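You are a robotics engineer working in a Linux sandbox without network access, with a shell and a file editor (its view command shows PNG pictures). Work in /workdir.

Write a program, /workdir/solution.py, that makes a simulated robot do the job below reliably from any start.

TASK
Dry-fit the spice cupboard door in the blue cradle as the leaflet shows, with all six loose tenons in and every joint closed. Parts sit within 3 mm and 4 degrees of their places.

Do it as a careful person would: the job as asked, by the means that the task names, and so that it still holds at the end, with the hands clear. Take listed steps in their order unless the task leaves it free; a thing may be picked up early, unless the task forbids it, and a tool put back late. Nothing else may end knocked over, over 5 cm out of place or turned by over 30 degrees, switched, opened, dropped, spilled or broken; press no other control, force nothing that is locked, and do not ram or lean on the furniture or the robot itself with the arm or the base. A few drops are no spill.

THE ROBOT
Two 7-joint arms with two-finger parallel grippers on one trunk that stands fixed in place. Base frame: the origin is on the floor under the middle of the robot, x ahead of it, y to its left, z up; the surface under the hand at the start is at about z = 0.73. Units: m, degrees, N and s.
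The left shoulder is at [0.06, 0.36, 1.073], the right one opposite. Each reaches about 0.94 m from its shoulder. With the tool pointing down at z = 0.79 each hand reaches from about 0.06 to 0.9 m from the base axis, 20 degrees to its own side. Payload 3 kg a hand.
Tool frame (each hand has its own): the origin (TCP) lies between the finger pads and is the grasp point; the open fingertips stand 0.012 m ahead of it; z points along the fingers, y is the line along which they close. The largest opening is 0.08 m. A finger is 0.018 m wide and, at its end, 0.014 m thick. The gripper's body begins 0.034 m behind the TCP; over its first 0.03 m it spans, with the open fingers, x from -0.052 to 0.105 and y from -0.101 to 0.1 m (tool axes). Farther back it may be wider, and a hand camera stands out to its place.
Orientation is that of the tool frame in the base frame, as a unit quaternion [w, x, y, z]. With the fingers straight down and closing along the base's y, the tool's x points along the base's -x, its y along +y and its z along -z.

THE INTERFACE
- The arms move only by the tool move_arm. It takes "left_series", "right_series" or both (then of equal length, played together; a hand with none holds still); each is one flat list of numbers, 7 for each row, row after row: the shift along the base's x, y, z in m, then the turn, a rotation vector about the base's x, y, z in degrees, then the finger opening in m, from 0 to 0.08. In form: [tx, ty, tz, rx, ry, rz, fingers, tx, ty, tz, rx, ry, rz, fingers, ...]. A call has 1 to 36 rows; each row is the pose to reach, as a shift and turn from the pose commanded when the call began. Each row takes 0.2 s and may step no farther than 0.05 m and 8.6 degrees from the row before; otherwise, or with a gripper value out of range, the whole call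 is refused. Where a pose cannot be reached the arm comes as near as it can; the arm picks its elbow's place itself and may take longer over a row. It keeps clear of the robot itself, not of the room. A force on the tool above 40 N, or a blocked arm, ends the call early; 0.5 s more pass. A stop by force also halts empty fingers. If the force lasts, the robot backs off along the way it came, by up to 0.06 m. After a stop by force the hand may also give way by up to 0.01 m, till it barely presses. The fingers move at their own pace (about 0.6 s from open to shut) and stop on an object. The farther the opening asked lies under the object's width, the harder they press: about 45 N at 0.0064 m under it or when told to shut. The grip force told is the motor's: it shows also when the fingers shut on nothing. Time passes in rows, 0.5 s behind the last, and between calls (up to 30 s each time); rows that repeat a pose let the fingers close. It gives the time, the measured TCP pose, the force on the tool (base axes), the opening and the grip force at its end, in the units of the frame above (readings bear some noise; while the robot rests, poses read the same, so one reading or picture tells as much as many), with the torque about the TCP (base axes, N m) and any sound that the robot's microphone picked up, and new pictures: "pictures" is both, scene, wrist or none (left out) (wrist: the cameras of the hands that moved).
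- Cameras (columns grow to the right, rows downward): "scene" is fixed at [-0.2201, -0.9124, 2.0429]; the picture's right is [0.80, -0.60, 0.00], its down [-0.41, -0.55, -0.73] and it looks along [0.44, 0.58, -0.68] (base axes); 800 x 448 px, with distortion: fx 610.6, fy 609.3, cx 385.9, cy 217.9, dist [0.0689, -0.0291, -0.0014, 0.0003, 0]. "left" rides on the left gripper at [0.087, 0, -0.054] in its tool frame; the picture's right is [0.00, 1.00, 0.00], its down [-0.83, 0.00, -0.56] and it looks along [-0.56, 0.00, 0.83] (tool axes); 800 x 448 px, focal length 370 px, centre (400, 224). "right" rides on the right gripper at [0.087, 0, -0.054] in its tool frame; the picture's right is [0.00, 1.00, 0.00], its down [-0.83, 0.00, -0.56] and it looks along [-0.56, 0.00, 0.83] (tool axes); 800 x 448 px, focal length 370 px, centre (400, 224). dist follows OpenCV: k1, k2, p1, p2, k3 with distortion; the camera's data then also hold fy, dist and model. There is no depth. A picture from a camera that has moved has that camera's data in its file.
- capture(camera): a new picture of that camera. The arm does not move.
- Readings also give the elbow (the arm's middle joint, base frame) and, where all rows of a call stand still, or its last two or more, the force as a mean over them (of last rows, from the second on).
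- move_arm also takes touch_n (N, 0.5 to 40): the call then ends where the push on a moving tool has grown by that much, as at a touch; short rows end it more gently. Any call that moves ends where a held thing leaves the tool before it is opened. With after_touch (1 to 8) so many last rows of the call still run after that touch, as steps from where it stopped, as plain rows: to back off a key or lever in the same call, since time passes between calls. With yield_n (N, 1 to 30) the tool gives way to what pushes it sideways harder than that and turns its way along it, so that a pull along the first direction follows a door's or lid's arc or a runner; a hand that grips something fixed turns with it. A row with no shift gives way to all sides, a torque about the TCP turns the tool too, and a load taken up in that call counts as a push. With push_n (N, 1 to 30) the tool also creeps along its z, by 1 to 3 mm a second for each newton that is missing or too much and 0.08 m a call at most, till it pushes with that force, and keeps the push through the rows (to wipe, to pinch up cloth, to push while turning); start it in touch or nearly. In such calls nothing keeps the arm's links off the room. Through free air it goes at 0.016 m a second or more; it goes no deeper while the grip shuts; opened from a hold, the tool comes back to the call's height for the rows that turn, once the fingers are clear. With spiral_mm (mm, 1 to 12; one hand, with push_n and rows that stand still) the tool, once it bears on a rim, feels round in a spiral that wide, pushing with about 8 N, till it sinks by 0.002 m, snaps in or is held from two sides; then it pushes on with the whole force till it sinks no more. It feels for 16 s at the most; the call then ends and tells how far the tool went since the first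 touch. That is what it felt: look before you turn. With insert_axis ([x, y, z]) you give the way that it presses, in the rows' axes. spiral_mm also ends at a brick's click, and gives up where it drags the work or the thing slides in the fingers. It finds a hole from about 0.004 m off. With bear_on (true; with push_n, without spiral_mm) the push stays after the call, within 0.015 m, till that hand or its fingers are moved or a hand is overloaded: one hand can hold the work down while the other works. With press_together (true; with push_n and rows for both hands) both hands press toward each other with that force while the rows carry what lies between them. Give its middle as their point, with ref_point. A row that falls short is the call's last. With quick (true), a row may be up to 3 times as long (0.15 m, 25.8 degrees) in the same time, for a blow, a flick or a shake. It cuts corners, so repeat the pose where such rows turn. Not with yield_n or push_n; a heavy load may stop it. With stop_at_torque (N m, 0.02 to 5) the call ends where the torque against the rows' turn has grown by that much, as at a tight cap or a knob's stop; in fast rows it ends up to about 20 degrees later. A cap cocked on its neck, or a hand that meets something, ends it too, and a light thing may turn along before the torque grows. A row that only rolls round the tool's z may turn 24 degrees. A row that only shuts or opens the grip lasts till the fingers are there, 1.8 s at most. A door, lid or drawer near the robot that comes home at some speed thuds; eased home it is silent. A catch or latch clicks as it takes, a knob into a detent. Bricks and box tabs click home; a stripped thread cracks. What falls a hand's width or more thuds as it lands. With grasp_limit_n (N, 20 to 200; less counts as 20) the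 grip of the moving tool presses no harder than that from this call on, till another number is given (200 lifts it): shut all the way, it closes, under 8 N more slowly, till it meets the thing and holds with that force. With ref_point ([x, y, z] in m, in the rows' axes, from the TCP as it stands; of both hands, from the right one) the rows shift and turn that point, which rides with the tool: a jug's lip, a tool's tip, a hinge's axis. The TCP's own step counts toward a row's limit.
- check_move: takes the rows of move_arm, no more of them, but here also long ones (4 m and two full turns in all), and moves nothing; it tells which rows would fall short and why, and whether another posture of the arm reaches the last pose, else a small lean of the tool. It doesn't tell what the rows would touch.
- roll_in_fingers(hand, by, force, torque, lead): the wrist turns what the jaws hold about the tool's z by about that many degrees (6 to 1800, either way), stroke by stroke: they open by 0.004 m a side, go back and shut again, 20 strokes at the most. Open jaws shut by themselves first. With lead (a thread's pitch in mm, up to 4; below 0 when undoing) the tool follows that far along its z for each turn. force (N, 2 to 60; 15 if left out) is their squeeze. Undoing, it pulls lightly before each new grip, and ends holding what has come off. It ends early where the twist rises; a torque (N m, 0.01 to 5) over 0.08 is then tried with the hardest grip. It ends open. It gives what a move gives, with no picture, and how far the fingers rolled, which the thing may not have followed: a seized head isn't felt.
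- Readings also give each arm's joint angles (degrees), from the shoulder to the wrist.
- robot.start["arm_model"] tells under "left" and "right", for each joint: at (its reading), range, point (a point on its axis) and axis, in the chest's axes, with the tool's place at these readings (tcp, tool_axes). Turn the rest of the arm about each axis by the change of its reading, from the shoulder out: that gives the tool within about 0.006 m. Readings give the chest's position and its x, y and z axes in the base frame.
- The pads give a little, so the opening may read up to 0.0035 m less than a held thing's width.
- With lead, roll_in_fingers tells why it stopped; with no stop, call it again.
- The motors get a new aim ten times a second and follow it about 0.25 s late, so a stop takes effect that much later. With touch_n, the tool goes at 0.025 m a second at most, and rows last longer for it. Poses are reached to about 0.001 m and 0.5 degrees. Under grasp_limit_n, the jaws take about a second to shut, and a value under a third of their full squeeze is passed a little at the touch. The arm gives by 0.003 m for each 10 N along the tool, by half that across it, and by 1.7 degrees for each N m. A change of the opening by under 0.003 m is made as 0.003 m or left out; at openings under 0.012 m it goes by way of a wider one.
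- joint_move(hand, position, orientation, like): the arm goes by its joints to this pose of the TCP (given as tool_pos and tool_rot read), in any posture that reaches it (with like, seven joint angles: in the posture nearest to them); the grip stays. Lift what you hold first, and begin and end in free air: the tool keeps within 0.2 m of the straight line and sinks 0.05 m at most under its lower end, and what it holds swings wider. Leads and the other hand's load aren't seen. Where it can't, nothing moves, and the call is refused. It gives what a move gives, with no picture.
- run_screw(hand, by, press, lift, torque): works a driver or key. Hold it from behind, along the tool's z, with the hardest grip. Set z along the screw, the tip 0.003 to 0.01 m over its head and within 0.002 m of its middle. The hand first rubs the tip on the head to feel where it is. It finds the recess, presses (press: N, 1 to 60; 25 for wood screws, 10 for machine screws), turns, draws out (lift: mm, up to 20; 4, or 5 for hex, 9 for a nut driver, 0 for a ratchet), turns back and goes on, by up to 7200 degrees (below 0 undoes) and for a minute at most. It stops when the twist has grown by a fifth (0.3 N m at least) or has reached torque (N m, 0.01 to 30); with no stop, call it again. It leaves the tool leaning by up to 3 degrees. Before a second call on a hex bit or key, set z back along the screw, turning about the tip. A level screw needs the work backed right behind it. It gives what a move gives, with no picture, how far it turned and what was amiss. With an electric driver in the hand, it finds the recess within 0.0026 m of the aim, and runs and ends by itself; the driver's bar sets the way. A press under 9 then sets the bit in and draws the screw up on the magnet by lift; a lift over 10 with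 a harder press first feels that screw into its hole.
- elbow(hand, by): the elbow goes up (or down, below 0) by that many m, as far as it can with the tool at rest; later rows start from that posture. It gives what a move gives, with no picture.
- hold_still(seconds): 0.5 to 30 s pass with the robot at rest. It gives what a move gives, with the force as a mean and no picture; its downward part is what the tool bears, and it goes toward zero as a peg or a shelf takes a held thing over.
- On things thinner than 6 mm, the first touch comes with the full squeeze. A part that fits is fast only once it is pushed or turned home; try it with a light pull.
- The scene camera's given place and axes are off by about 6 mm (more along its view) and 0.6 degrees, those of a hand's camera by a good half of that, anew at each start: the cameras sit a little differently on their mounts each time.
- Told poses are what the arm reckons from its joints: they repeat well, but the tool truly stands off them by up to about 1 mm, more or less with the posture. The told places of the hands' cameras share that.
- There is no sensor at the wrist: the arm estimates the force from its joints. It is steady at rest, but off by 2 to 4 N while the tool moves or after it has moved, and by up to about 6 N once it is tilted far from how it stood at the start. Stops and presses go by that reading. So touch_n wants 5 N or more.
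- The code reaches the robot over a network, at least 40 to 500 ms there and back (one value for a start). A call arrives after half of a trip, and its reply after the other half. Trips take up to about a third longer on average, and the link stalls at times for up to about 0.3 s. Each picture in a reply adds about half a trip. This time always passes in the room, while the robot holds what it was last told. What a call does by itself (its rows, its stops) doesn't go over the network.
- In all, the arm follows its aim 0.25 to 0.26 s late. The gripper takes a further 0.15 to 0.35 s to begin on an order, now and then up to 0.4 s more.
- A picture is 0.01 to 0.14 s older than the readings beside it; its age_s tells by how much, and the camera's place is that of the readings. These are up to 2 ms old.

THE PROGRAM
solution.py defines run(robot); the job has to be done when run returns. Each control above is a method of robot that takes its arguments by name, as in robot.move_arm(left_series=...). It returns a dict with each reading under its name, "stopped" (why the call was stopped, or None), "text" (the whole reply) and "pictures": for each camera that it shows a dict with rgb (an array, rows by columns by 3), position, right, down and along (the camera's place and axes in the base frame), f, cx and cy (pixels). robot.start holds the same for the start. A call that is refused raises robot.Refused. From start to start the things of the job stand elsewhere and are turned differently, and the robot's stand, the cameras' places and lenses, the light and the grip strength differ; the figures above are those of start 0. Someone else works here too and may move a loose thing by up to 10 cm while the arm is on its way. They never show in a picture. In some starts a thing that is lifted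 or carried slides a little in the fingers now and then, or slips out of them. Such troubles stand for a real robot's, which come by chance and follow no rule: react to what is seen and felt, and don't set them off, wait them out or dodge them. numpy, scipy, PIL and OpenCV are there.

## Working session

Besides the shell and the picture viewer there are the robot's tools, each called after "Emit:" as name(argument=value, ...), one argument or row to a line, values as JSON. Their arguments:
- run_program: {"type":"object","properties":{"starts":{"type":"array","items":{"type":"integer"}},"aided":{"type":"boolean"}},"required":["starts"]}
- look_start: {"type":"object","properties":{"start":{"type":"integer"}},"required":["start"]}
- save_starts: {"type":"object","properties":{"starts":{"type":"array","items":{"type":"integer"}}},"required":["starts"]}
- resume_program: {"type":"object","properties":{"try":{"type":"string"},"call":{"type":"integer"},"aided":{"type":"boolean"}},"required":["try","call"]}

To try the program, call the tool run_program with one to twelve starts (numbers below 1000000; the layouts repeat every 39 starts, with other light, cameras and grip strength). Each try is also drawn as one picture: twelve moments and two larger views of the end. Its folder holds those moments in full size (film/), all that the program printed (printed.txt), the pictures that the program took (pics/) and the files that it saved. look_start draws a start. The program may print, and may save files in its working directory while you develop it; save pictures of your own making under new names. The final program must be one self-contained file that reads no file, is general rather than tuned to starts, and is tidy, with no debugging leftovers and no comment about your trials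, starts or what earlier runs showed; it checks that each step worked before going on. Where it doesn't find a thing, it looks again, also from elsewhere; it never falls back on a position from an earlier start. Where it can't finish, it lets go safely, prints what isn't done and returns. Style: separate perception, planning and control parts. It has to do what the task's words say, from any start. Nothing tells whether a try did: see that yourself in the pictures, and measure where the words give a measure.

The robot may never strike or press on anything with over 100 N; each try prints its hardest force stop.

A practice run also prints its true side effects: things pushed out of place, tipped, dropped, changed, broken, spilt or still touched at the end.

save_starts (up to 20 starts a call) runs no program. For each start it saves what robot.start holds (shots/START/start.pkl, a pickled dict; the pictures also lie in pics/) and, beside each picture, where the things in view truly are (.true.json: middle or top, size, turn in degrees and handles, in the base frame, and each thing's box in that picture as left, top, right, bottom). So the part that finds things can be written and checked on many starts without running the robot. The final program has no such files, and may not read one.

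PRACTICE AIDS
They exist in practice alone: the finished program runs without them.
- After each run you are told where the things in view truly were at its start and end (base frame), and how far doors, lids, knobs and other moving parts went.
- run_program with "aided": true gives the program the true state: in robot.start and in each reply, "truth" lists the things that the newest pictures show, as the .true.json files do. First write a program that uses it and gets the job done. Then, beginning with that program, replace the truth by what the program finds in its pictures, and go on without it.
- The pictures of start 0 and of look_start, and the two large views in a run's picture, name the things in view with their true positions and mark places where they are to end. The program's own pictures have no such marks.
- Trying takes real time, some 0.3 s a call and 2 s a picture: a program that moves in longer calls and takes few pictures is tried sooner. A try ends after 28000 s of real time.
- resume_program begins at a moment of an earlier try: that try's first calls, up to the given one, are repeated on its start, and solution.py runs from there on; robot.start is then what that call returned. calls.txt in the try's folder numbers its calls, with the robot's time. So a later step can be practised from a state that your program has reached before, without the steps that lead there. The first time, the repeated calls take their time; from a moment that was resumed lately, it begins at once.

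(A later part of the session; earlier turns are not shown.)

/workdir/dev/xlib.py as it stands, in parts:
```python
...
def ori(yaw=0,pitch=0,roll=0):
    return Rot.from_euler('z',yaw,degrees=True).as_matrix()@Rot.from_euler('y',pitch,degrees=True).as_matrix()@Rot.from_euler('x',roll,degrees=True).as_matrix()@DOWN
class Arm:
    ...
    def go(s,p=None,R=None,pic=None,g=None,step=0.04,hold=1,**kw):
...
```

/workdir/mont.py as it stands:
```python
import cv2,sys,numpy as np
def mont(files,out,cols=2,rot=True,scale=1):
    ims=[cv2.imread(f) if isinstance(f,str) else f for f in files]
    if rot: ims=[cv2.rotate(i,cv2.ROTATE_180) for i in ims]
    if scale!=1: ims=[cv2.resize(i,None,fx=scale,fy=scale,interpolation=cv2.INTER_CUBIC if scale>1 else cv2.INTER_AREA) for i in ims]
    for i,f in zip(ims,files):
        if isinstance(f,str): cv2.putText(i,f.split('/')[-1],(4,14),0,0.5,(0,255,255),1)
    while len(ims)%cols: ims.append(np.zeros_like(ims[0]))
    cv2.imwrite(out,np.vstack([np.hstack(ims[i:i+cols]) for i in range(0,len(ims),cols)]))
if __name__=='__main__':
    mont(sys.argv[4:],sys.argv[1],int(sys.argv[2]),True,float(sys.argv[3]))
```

```bash
cd /workdir; cut -c1-900 runs/005_start0/printed.txt | head -8; ls runs/005_start0/pics/*.png; P=runs/005_start0/pics; python3 mont.py v/a.png 2 1 $(ls $P/*_right.png | tail -n +2 | head -8); python3 mont.py v/b.png 2 1 $(ls $P/*_left.png | tail -n +2) $(ls $P/*_right.png | tail -1) $(ls $P/*_scene.png | tail -1)
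```

```text
left [0.5  0.25 1.15] err [-0.3  0.   0.4] [ 0.   -0.11  0.11] F [0.0, -0.6, -1.0] [0.08, -0.02, -0.06] gap 0.0801 0.0 None 1.8 [6.9, -19.3, 6.3, 127.3, 2.2, 71.7, 12.3] 1.0
right [ 0.5  -0.25  1.15] err [-0.2 -0.8  0.7] [0. 0. 0.] F [-0.6, 0.8, 0.5] [0.01, -0.16, -0.02] gap 0.0801 0.0 None 3.4 [7.6, -19.2, 5.6, 127.2, 1.9, 71.9, 12.3] 0.8
right [ 0.5  -0.25  1.15] err [-0.3 -0.4 -0.1] [-0.08  0.08  0.  ] F [0.4, 0.3, 0.1] [0.08, -0.06, 0.17] gap 0.0801 0.1 None 6.6 [19.4, -19.1, -4.7, 127.2, -1.7, 71.9, -74.5] 1.6
{'stopped': None, 'text': 'every row is in reach', 'every row is in reach': '', 'truth': [{'name': 'grooved stile', 'centre': [0.495, 0.06, 0.765], 'size': [0.33, 0.02, 0.045], 'yaw': -90.0, 'tilt': 0, 'foot_top_z': [0.743, 0.788]}, {'name': 'grooved stile', 'centre': [0.565, 0.06, 0.765], 'size': [0.33, 0.02, 0.045], 'yaw': -90.0, 'tilt': 180, 'foot_top_z': [0.743, 0.788]}, {'name': 'end rail', 'centre': [0.439, 0.0, 0.801], 'size': [0.048, 0.02, 0.125], 'yaw': -150.0, 'tilt': 0, 'foot_top_z': [0.739, 0.864]}, {'name': 'twin groove rail', 'centre': [0.513, 0.421, 0.801], 'size': [0.048, 0.02, 0.125], 'yaw': -59.0, 'tilt': 0, 'foot_top_z': [0.739, 0.864]}, {'name': 'end rail', 'centre': [0.793, 0.17, 0.801], 'size': [0.048, 0.02, 0.125], 'yaw': 50.0, 'tilt': 0, 'foot_top_z': [0.739, 0.864]}, {'name': 'painted door panel', 'centre': [0.672, -0.23, 0.812], 'size': [0.104, 0.006, 0.138], 'y
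{'stopped': None, 'text': 'right hand would fall short: row 1 (row 1: the arm is stretched; short by 0.188 m and 0.0 degrees; no clear posture reaches the last pose from here)', 'right hand would fall short': 'row 1 (row 1: the arm is stretched; short by 0.188 m and 0.0 degrees; no clear posture reaches the last pose from here)', 'truth': [{'name': 'grooved stile', 'centre': [0.495, 0.06, 0.765], 'size': [0.33, 0.02, 0.045], 'yaw': -90.0, 'tilt': 0, 'foot_top_z': [0.743, 0.788]}, {'name': 'grooved stile', 'centre': [0.565, 0.06, 0.765], 'size': [0.33, 0.02, 0.045], 'yaw': -90.0, 'tilt': 180, 'foot_top_z': [0.743, 0.788]}, {'name': 'end rail', 'centre': [0.439, 0.0, 0.801], 'size': [0.048, 0.02, 0.125], 'yaw': -150.0, 'tilt': 0, 'foot_top_z': [0.739, 0.864]}, {'name': 'twin groove rail', 'centre': [0.513, 0.421, 0.801], 'size': [0.048, 0.02, 0.125], 'yaw': -59.0, 'tilt': 0, 'foot_top_z': 
right [ 0.5  -0.15  1.22] err [-0.1 -0.8  0.3] [-0.07  0.11 -0.21] F [0.5, -0.5, 3.3] [0.03, -0.01, 0.17] gap 0.0801 0.0 None 8.9 [30.4, -22.0, -18.9, 130.0, 52.4, 67.2, -97.9] 1.2
cam [ 0.5        -0.24363607  1.17855986]
left [0.5  0.08 1.14] err [ 0.  -0.2  0.6] [0. 0. 0.] F [-0.4, 0.5, -0.7] [-0.03, -0.04, -0.14] gap 0.0801 0.2 None 10.9 [13.5, -7.3, 18.1, 116.2, 2.3, 70.7, 30.7] 1.1
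runs/005_start0/pics/000_left.png
runs/005_start0/pics/000_right.png
runs/005_start0/pics/000_scene.png
runs/005_start0/pics/009_right.png
runs/005_start0/pics/012_right.png
runs/005_start0/pics/013_left.png
runs/005_start0/pics/014_right.png
runs/005_start0/pics/016_right.png
runs/005_start0/pics/017_left.png
runs/005_start0/pics/019_right.png
runs/005_start0/pics/021_right.png
runs/005_start0/pics/024_right.png
runs/005_start0/pics/029_left.png
runs/005_start0/pics/029_scene.png
runs/005_start0/pics/030_right.png
runs/005_start0/pics/030_scene.png
runs/005_start0/pics/031_left.png
```

View /workdir/v/a.png

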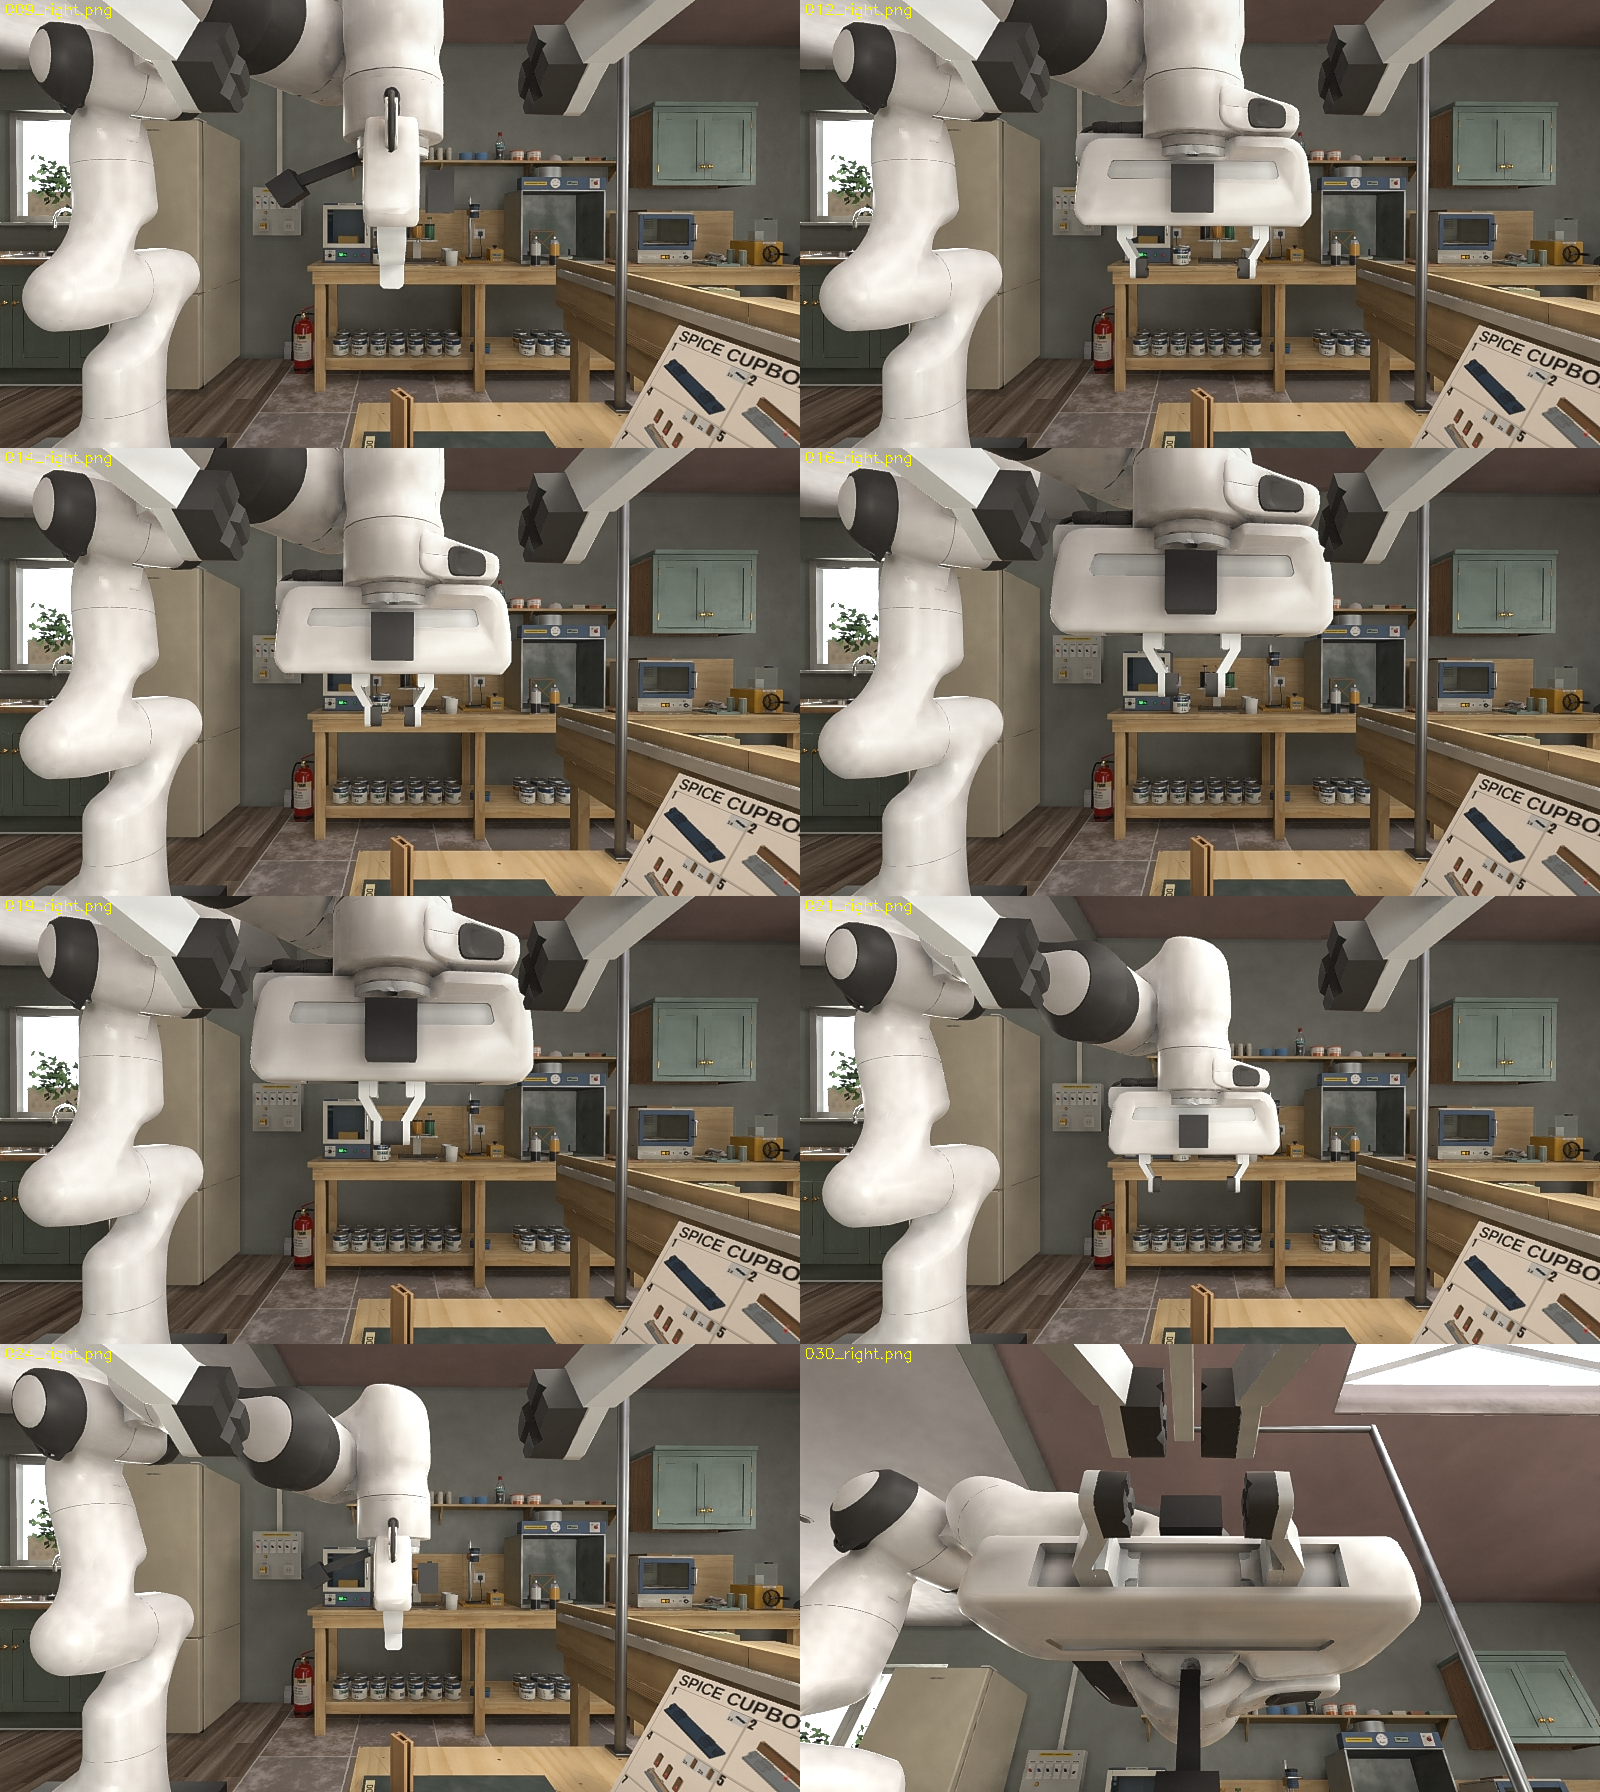

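View /workdir/v/b.png

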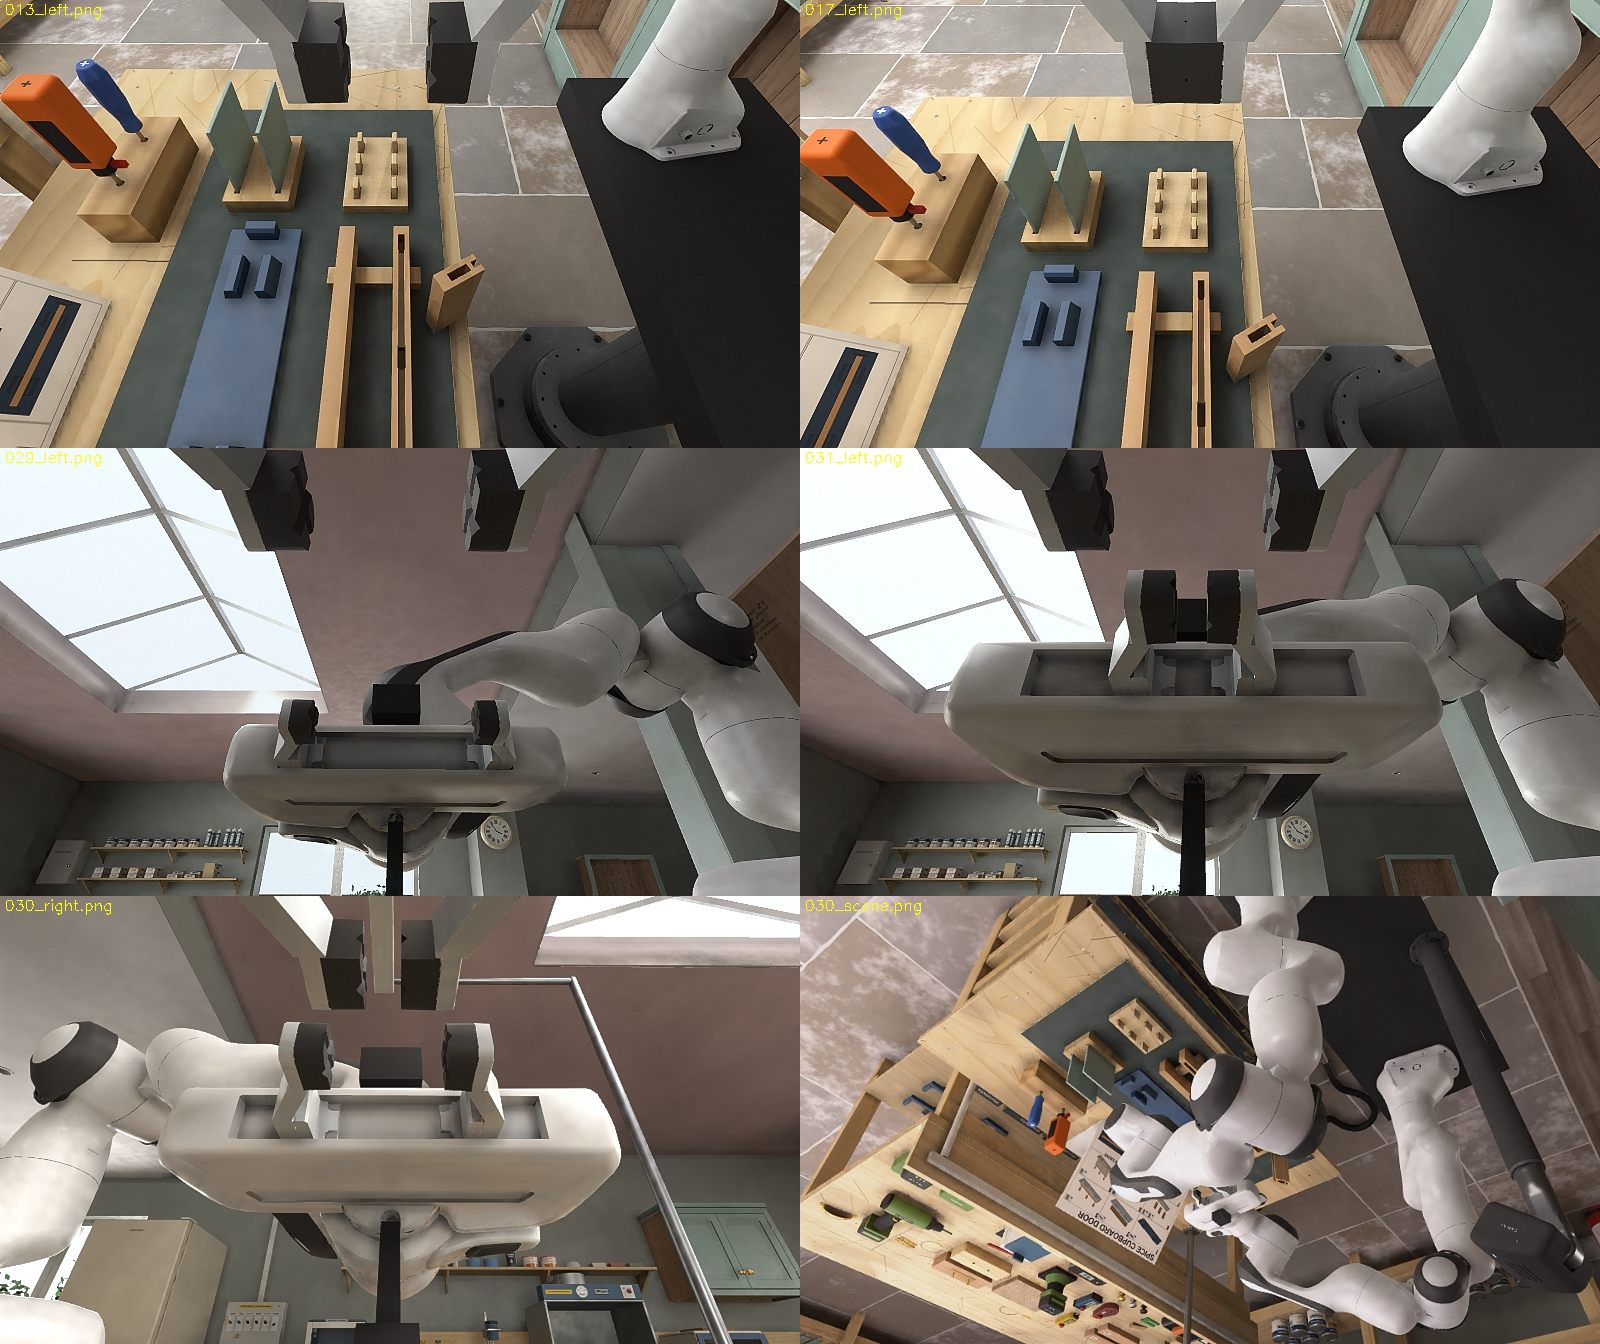

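```bash
cd /workdir; cat > solution.py <<'EOF'
import sys; sys.path.insert(0,'/workdir/dev')
from xlib import *
def tr(l,names=('stile',)):
    for t in l.get('truth',[]):
        if any(n in t['name'] for n in names) and 'size' in t: print('     T',t['name'],t['centre'],t['yaw'],t['tilt'],t['foot_top_z'])
def run(robot):
    cx,cy=0.635,0.01
    L=Arm(robot,'left');R=Arm(robot,'right'); out=[]
    def snap(a,n):
        l=robot.capture(camera=a.h); out.append(l); tr(l,n)
    L.go([0.5,0.35,1.08],ori(-90)); R.go([0.45,-0.35,1.08],ori(90))
    L.go([cx-0.19,cy,0.90],g=0.04); snap(L,['stile'])
    L.go([cx-0.19,cy,0.775])
    L.go(g=0.0,hold=0)
    L.go([cx-0.19,cy,0.90]); snap(L,['stile'])
    L.go([cx,cy,0.90]); snap(L,['stile'])
    L.go([cx,cy,0.82]); snap(L,['stile'])
    for z in (0.805,0.80,0.795,0.79,0.785,0.78,0.778,0.776):
        l=L.go([cx,cy,z],touch_n=8)
        if l['stopped']: break
    L.go(hold=2)
    L.go(g=0.04,hold=0)
    L.go([cx,cy,0.90]); snap(L,['stile','cradle'])
    L.go([cx,cy+0.14,0.88]); snap(L,['stile','cradle'])
    L.go([0.5,0.35,1.08])
    for k,(tx,ty,sy,off) in enumerate([(-0.18,-0.245,0.141,(0,0)),(-0.18,-0.292,0,(0.001,0)),(-0.18,-0.339,-0.141,(0,0.0015))]):
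        print('TENON',k)
        R.go([cx+tx,cy+ty,0.93],g=0.025)
        R.go([cx+tx,cy+ty,0.82]); snap(R,['tenon'])
        R.go([cx+tx,cy+ty,0.778])
        R.go(g=0.0,hold=0)
        R.go([cx+tx,cy+ty,0.82]); snap(R,['tenon'])
        R.go([cx+tx,cy+ty,0.95])
        x,y=cx+off[0],cy+sy+off[1]
        R.go([x,y,0.95])
        R.go([x,y,0.86]); snap(R,['tenon'])
        R.go([x,y,0.831]); snap(R,['tenon'])
        for z in np.arange(0.828,0.800,-0.002):
            l=R.go([x,y,z],touch_n=10)
            if l['stopped']: break
        R.go(hold=2)
        snap(R,['tenon'])
        R.go(g=0.025,hold=0)
        R.go([x,y,0.86]); snap(R,['tenon','stile'])
        R.go([x,y,0.95])
    pickle.dump(out,open('explore.pkl','wb'))
EOF
```

```text
(no output)
```

Emit:
run_program(
  starts=[19],
  aided=true,
)

```text
start 19: the program ran to its end; ended at 144 s after 126 calls; force stops 0; side effects: none; picture: runs/006_start19/film.png
truly, at the start (base frame, m): grooved stile middle [0.445, 0.01, 0.765], turned -90.0 degrees; grooved stile middle [0.515, 0.01, 0.765], turned -90.0 degrees; end rail middle [0.437, 0.222, 0.801], turned -118.0 degrees; twin groove rail middle [0.556, 0.371, 0.801], turned 130.0 degrees; end rail middle [0.51, 0.204, 0.801], turned -177.0 degrees; painted door panel middle [0.622, -0.28, 0.812], turned -90.0 degrees; painted door panel middle [0.682, -0.28, 0.812], turned -90.0 degrees; loose tenon middle [0.455, -0.235, 0.763], turned -90.0 degrees; loose tenon middle [0.455, -0.282, 0.763], turned -90.0 degrees; loose tenon middle [0.455, -0.329, 0.763], turned -90.0 degrees; loose tenon middle [0.51, -0.235, 0.763], turned -90.0 degrees; loose tenon middle [0.51, -0.282, 0.763], turned -90.0 degrees; loose tenon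 middle [0.51, -0.329, 0.763], turned -90.0 degrees; cross screwdriver middle [0.83, -0.301, 0.831], turned -90.0 degrees; door cradle middle [0.635, 0.01, 0.757], turned -90.0 degrees; electric cross screwdriver middle [0.829, -0.217, 0.889], turned -90.0 degrees
truly, at the end (base frame, m): grooved stile middle [0.635, 0.011, 0.773], turned -90.0 degrees; grooved stile middle [0.515, 0.01, 0.765], turned -90.0 degrees; end rail middle [0.437, 0.222, 0.801], turned -118.0 degrees; twin groove rail middle [0.556, 0.371, 0.801], turned 130.0 degrees; end rail middle [0.51, 0.204, 0.801], turned -177.0 degrees; painted door panel middle [0.622, -0.28, 0.812], turned -90.0 degrees; painted door panel middle [0.682, -0.28, 0.812], turned -90.0 degrees; loose tenon middle [0.636, 0.153, 0.795], turned -90.0 degrees; loose tenon middle [0.636, 0.012, 0.797], turned -90.0 degrees; loose tenon middle [0.636, -0.129, 0.797], turned -90.0 degrees; loose tenon middle [0.51, -0.235, 0.763], turned -90.0 degrees; loose tenon middle [0.51, -0.282, 0.763], turned -90.0 degrees; loose tenon middle [0.51, -0.329, 0.763], turned -90.0 degrees; electric cross screwdriver middle [0.829, -0.217, 0.889], turned -90.0 degrees; way bar (green end pushed in: it drives in; red: o middle [0.824, -0.217, 0.838], slid to 0.005 (shut -0.005, open 0.005); door cradle middle [0.635, 0.01, 0.757], turned -90.0 degrees
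truly, parts that move: way bar (green end pushed in: it drives in; red: o slides from -5 (shut) to 5 (open) mm: 5 at the start, 5 to 5 on the way, 5 at the end; electric cross screwdriver shaft turns from 0 (shut) to 360 (open) degrees: 0 at the start, 0 to 0 on the way, 0 at the end
2, 0.15, -0.12] gap 0.0073 34.4 None 133.2 [18.0, 33.8, 3.8, 111.4, -3.6, 34.6, -65.7] 2.3
right [ 0.635  -0.1295  0.808 ] err [ 0.7 -0.1  6.3] [ 0.08 -0.41 -0.16] F [-2.1, -1.4, 13.6] [-0.13, 0.02, -0.04] gap 0.0073 34.0 None 134.3 [18.1, 34.0, 3.7, 111.4, -3.7, 34.3, -65.6] 2.7
right [ 0.635  -0.1295  0.806 ] err [ 0.9 -0.   6.9] [ 0.16 -0.32 -0.08] F [-3.1, -0.3, 14.0] [-0.17, 0.01, -0.04] gap 0.0073 34.0 None 135.3 [18.0, 34.2, 3.8, 111.3, -3.7, 34.3, -65.7] 2.5
right [ 0.635  -0.1295  0.804 ] err [ 1.  -0.   8.8] [ 0.24 -0.4  -0.08] F [-3.8, -2.5, 18.5] [-0.19, 0.05, 0.0] gap 0.0073 34.0 None 136.3 [18.1, 34.2, 3.7, 111.3, -3.7, 34.2, -65.7] 2.5
right [ 0.635  -0.1295  0.802 ] err [ 1.3 -0.1  9.9] [ 0.24 -0.4  -0.08] F [-4.9, -2.6, 20.0] [-0.17, 0.0, -0.03] gap 0.0073 34.3 None 137.3 [18.1, 34.3, 3.8, 111.2, -3.7, 34.2, -65.7] 3.2
right [ 0.635  -0.1295  0.802 ] err [ 1.4 -0.1  9.8] [ 0.24 -0.4  -0.08] F [-4.5, -2.4, 19.6] [-0.18, -0.04, -0.02] gap 0.0073 34.6 None 138.6 [18.1, 34.4, 3.7, 111.2, -3.7, 34.1, -65.7] 2.9
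     T loose tenon [0.636, 0.153, 0.795] -90.0 0 [0.775, 0.815]
     T loose tenon [0.636, 0.012, 0.797] -90.0 0 [0.777, 0.817]
     T loose tenon [0.636, -0.129, 0.796] -90.0 0 [0.776, 0.817]
     T loose tenon [0.51, -0.235, 0.763] -90.0 0 [0.743, 0.783]
     T loose tenon [0.51, -0.282, 0.763] -90.0 0 [0.743, 0.783]
     T loose tenon [0.51, -0.329, 0.763] -90.0 0 [0.743, 0.783]
right [ 0.635  -0.1295  0.802 ] err [ 1.2 -0.2  9.7] [ 0.24 -0.4  -0.08] F [-0.3, 0.8, 0.9] [-0.18, 0.0, 0.0] gap 0.0254 0.2 None 140.8 [18.0, 34.3, 3.8, 111.3, -3.8, 34.1, -65.7] 3.6
right [ 0.635  -0.1295  0.86  ] err [ 0.  -0.   0.6] [ 0.24 -0.4  -0.08] F [-0.2, 0.6, 0.7] [-0.05, -0.02, -0.03] gap 0.0254 0.1 None 142.0 [17.5, 28.4, 4.5, 112.3, -3.4, 38.9, -65.8] 0.8
     T grooved stile [0.635, 0.011, 0.773] -90.0 0 [0.751, 0.796]
     T grooved stile [0.515, 0.01, 0.765] -90.0 180 [0.743, 0.788]
     T loose tenon [0.636, 0.153, 0.795] -90.0 0 [0.775, 0.815]
     T loose tenon [0.636, 0.012, 0.797] -90.0 0 [0.777, 0.817]
     T loose tenon [0.636, -0.129, 0.797] -90.0 0 [0.777, 0.817]
     T loose tenon [0.51, -0.235, 0.763] -90.0 0 [0.743, 0.783]
     T loose tenon [0.51, -0.282, 0.763] -90.0 0 [0.743, 0.783]
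     T loose tenon [0.51, -0.329, 0.763] -90.0 0 [0.743, 0.783]
right [ 0.635  -0.1295  0.95  ] err [-0.1 -0.2  0. ] [ 0.08 -0.24 -0.16] F [-0.4, 0.0, -0.5] [0.0, -0.07, 0.01] gap 0.0254 0.0 None 143.6 [16.6, 19.8, 5.6, 110.7, -2.4, 49.4, -66.5] 1.0
```

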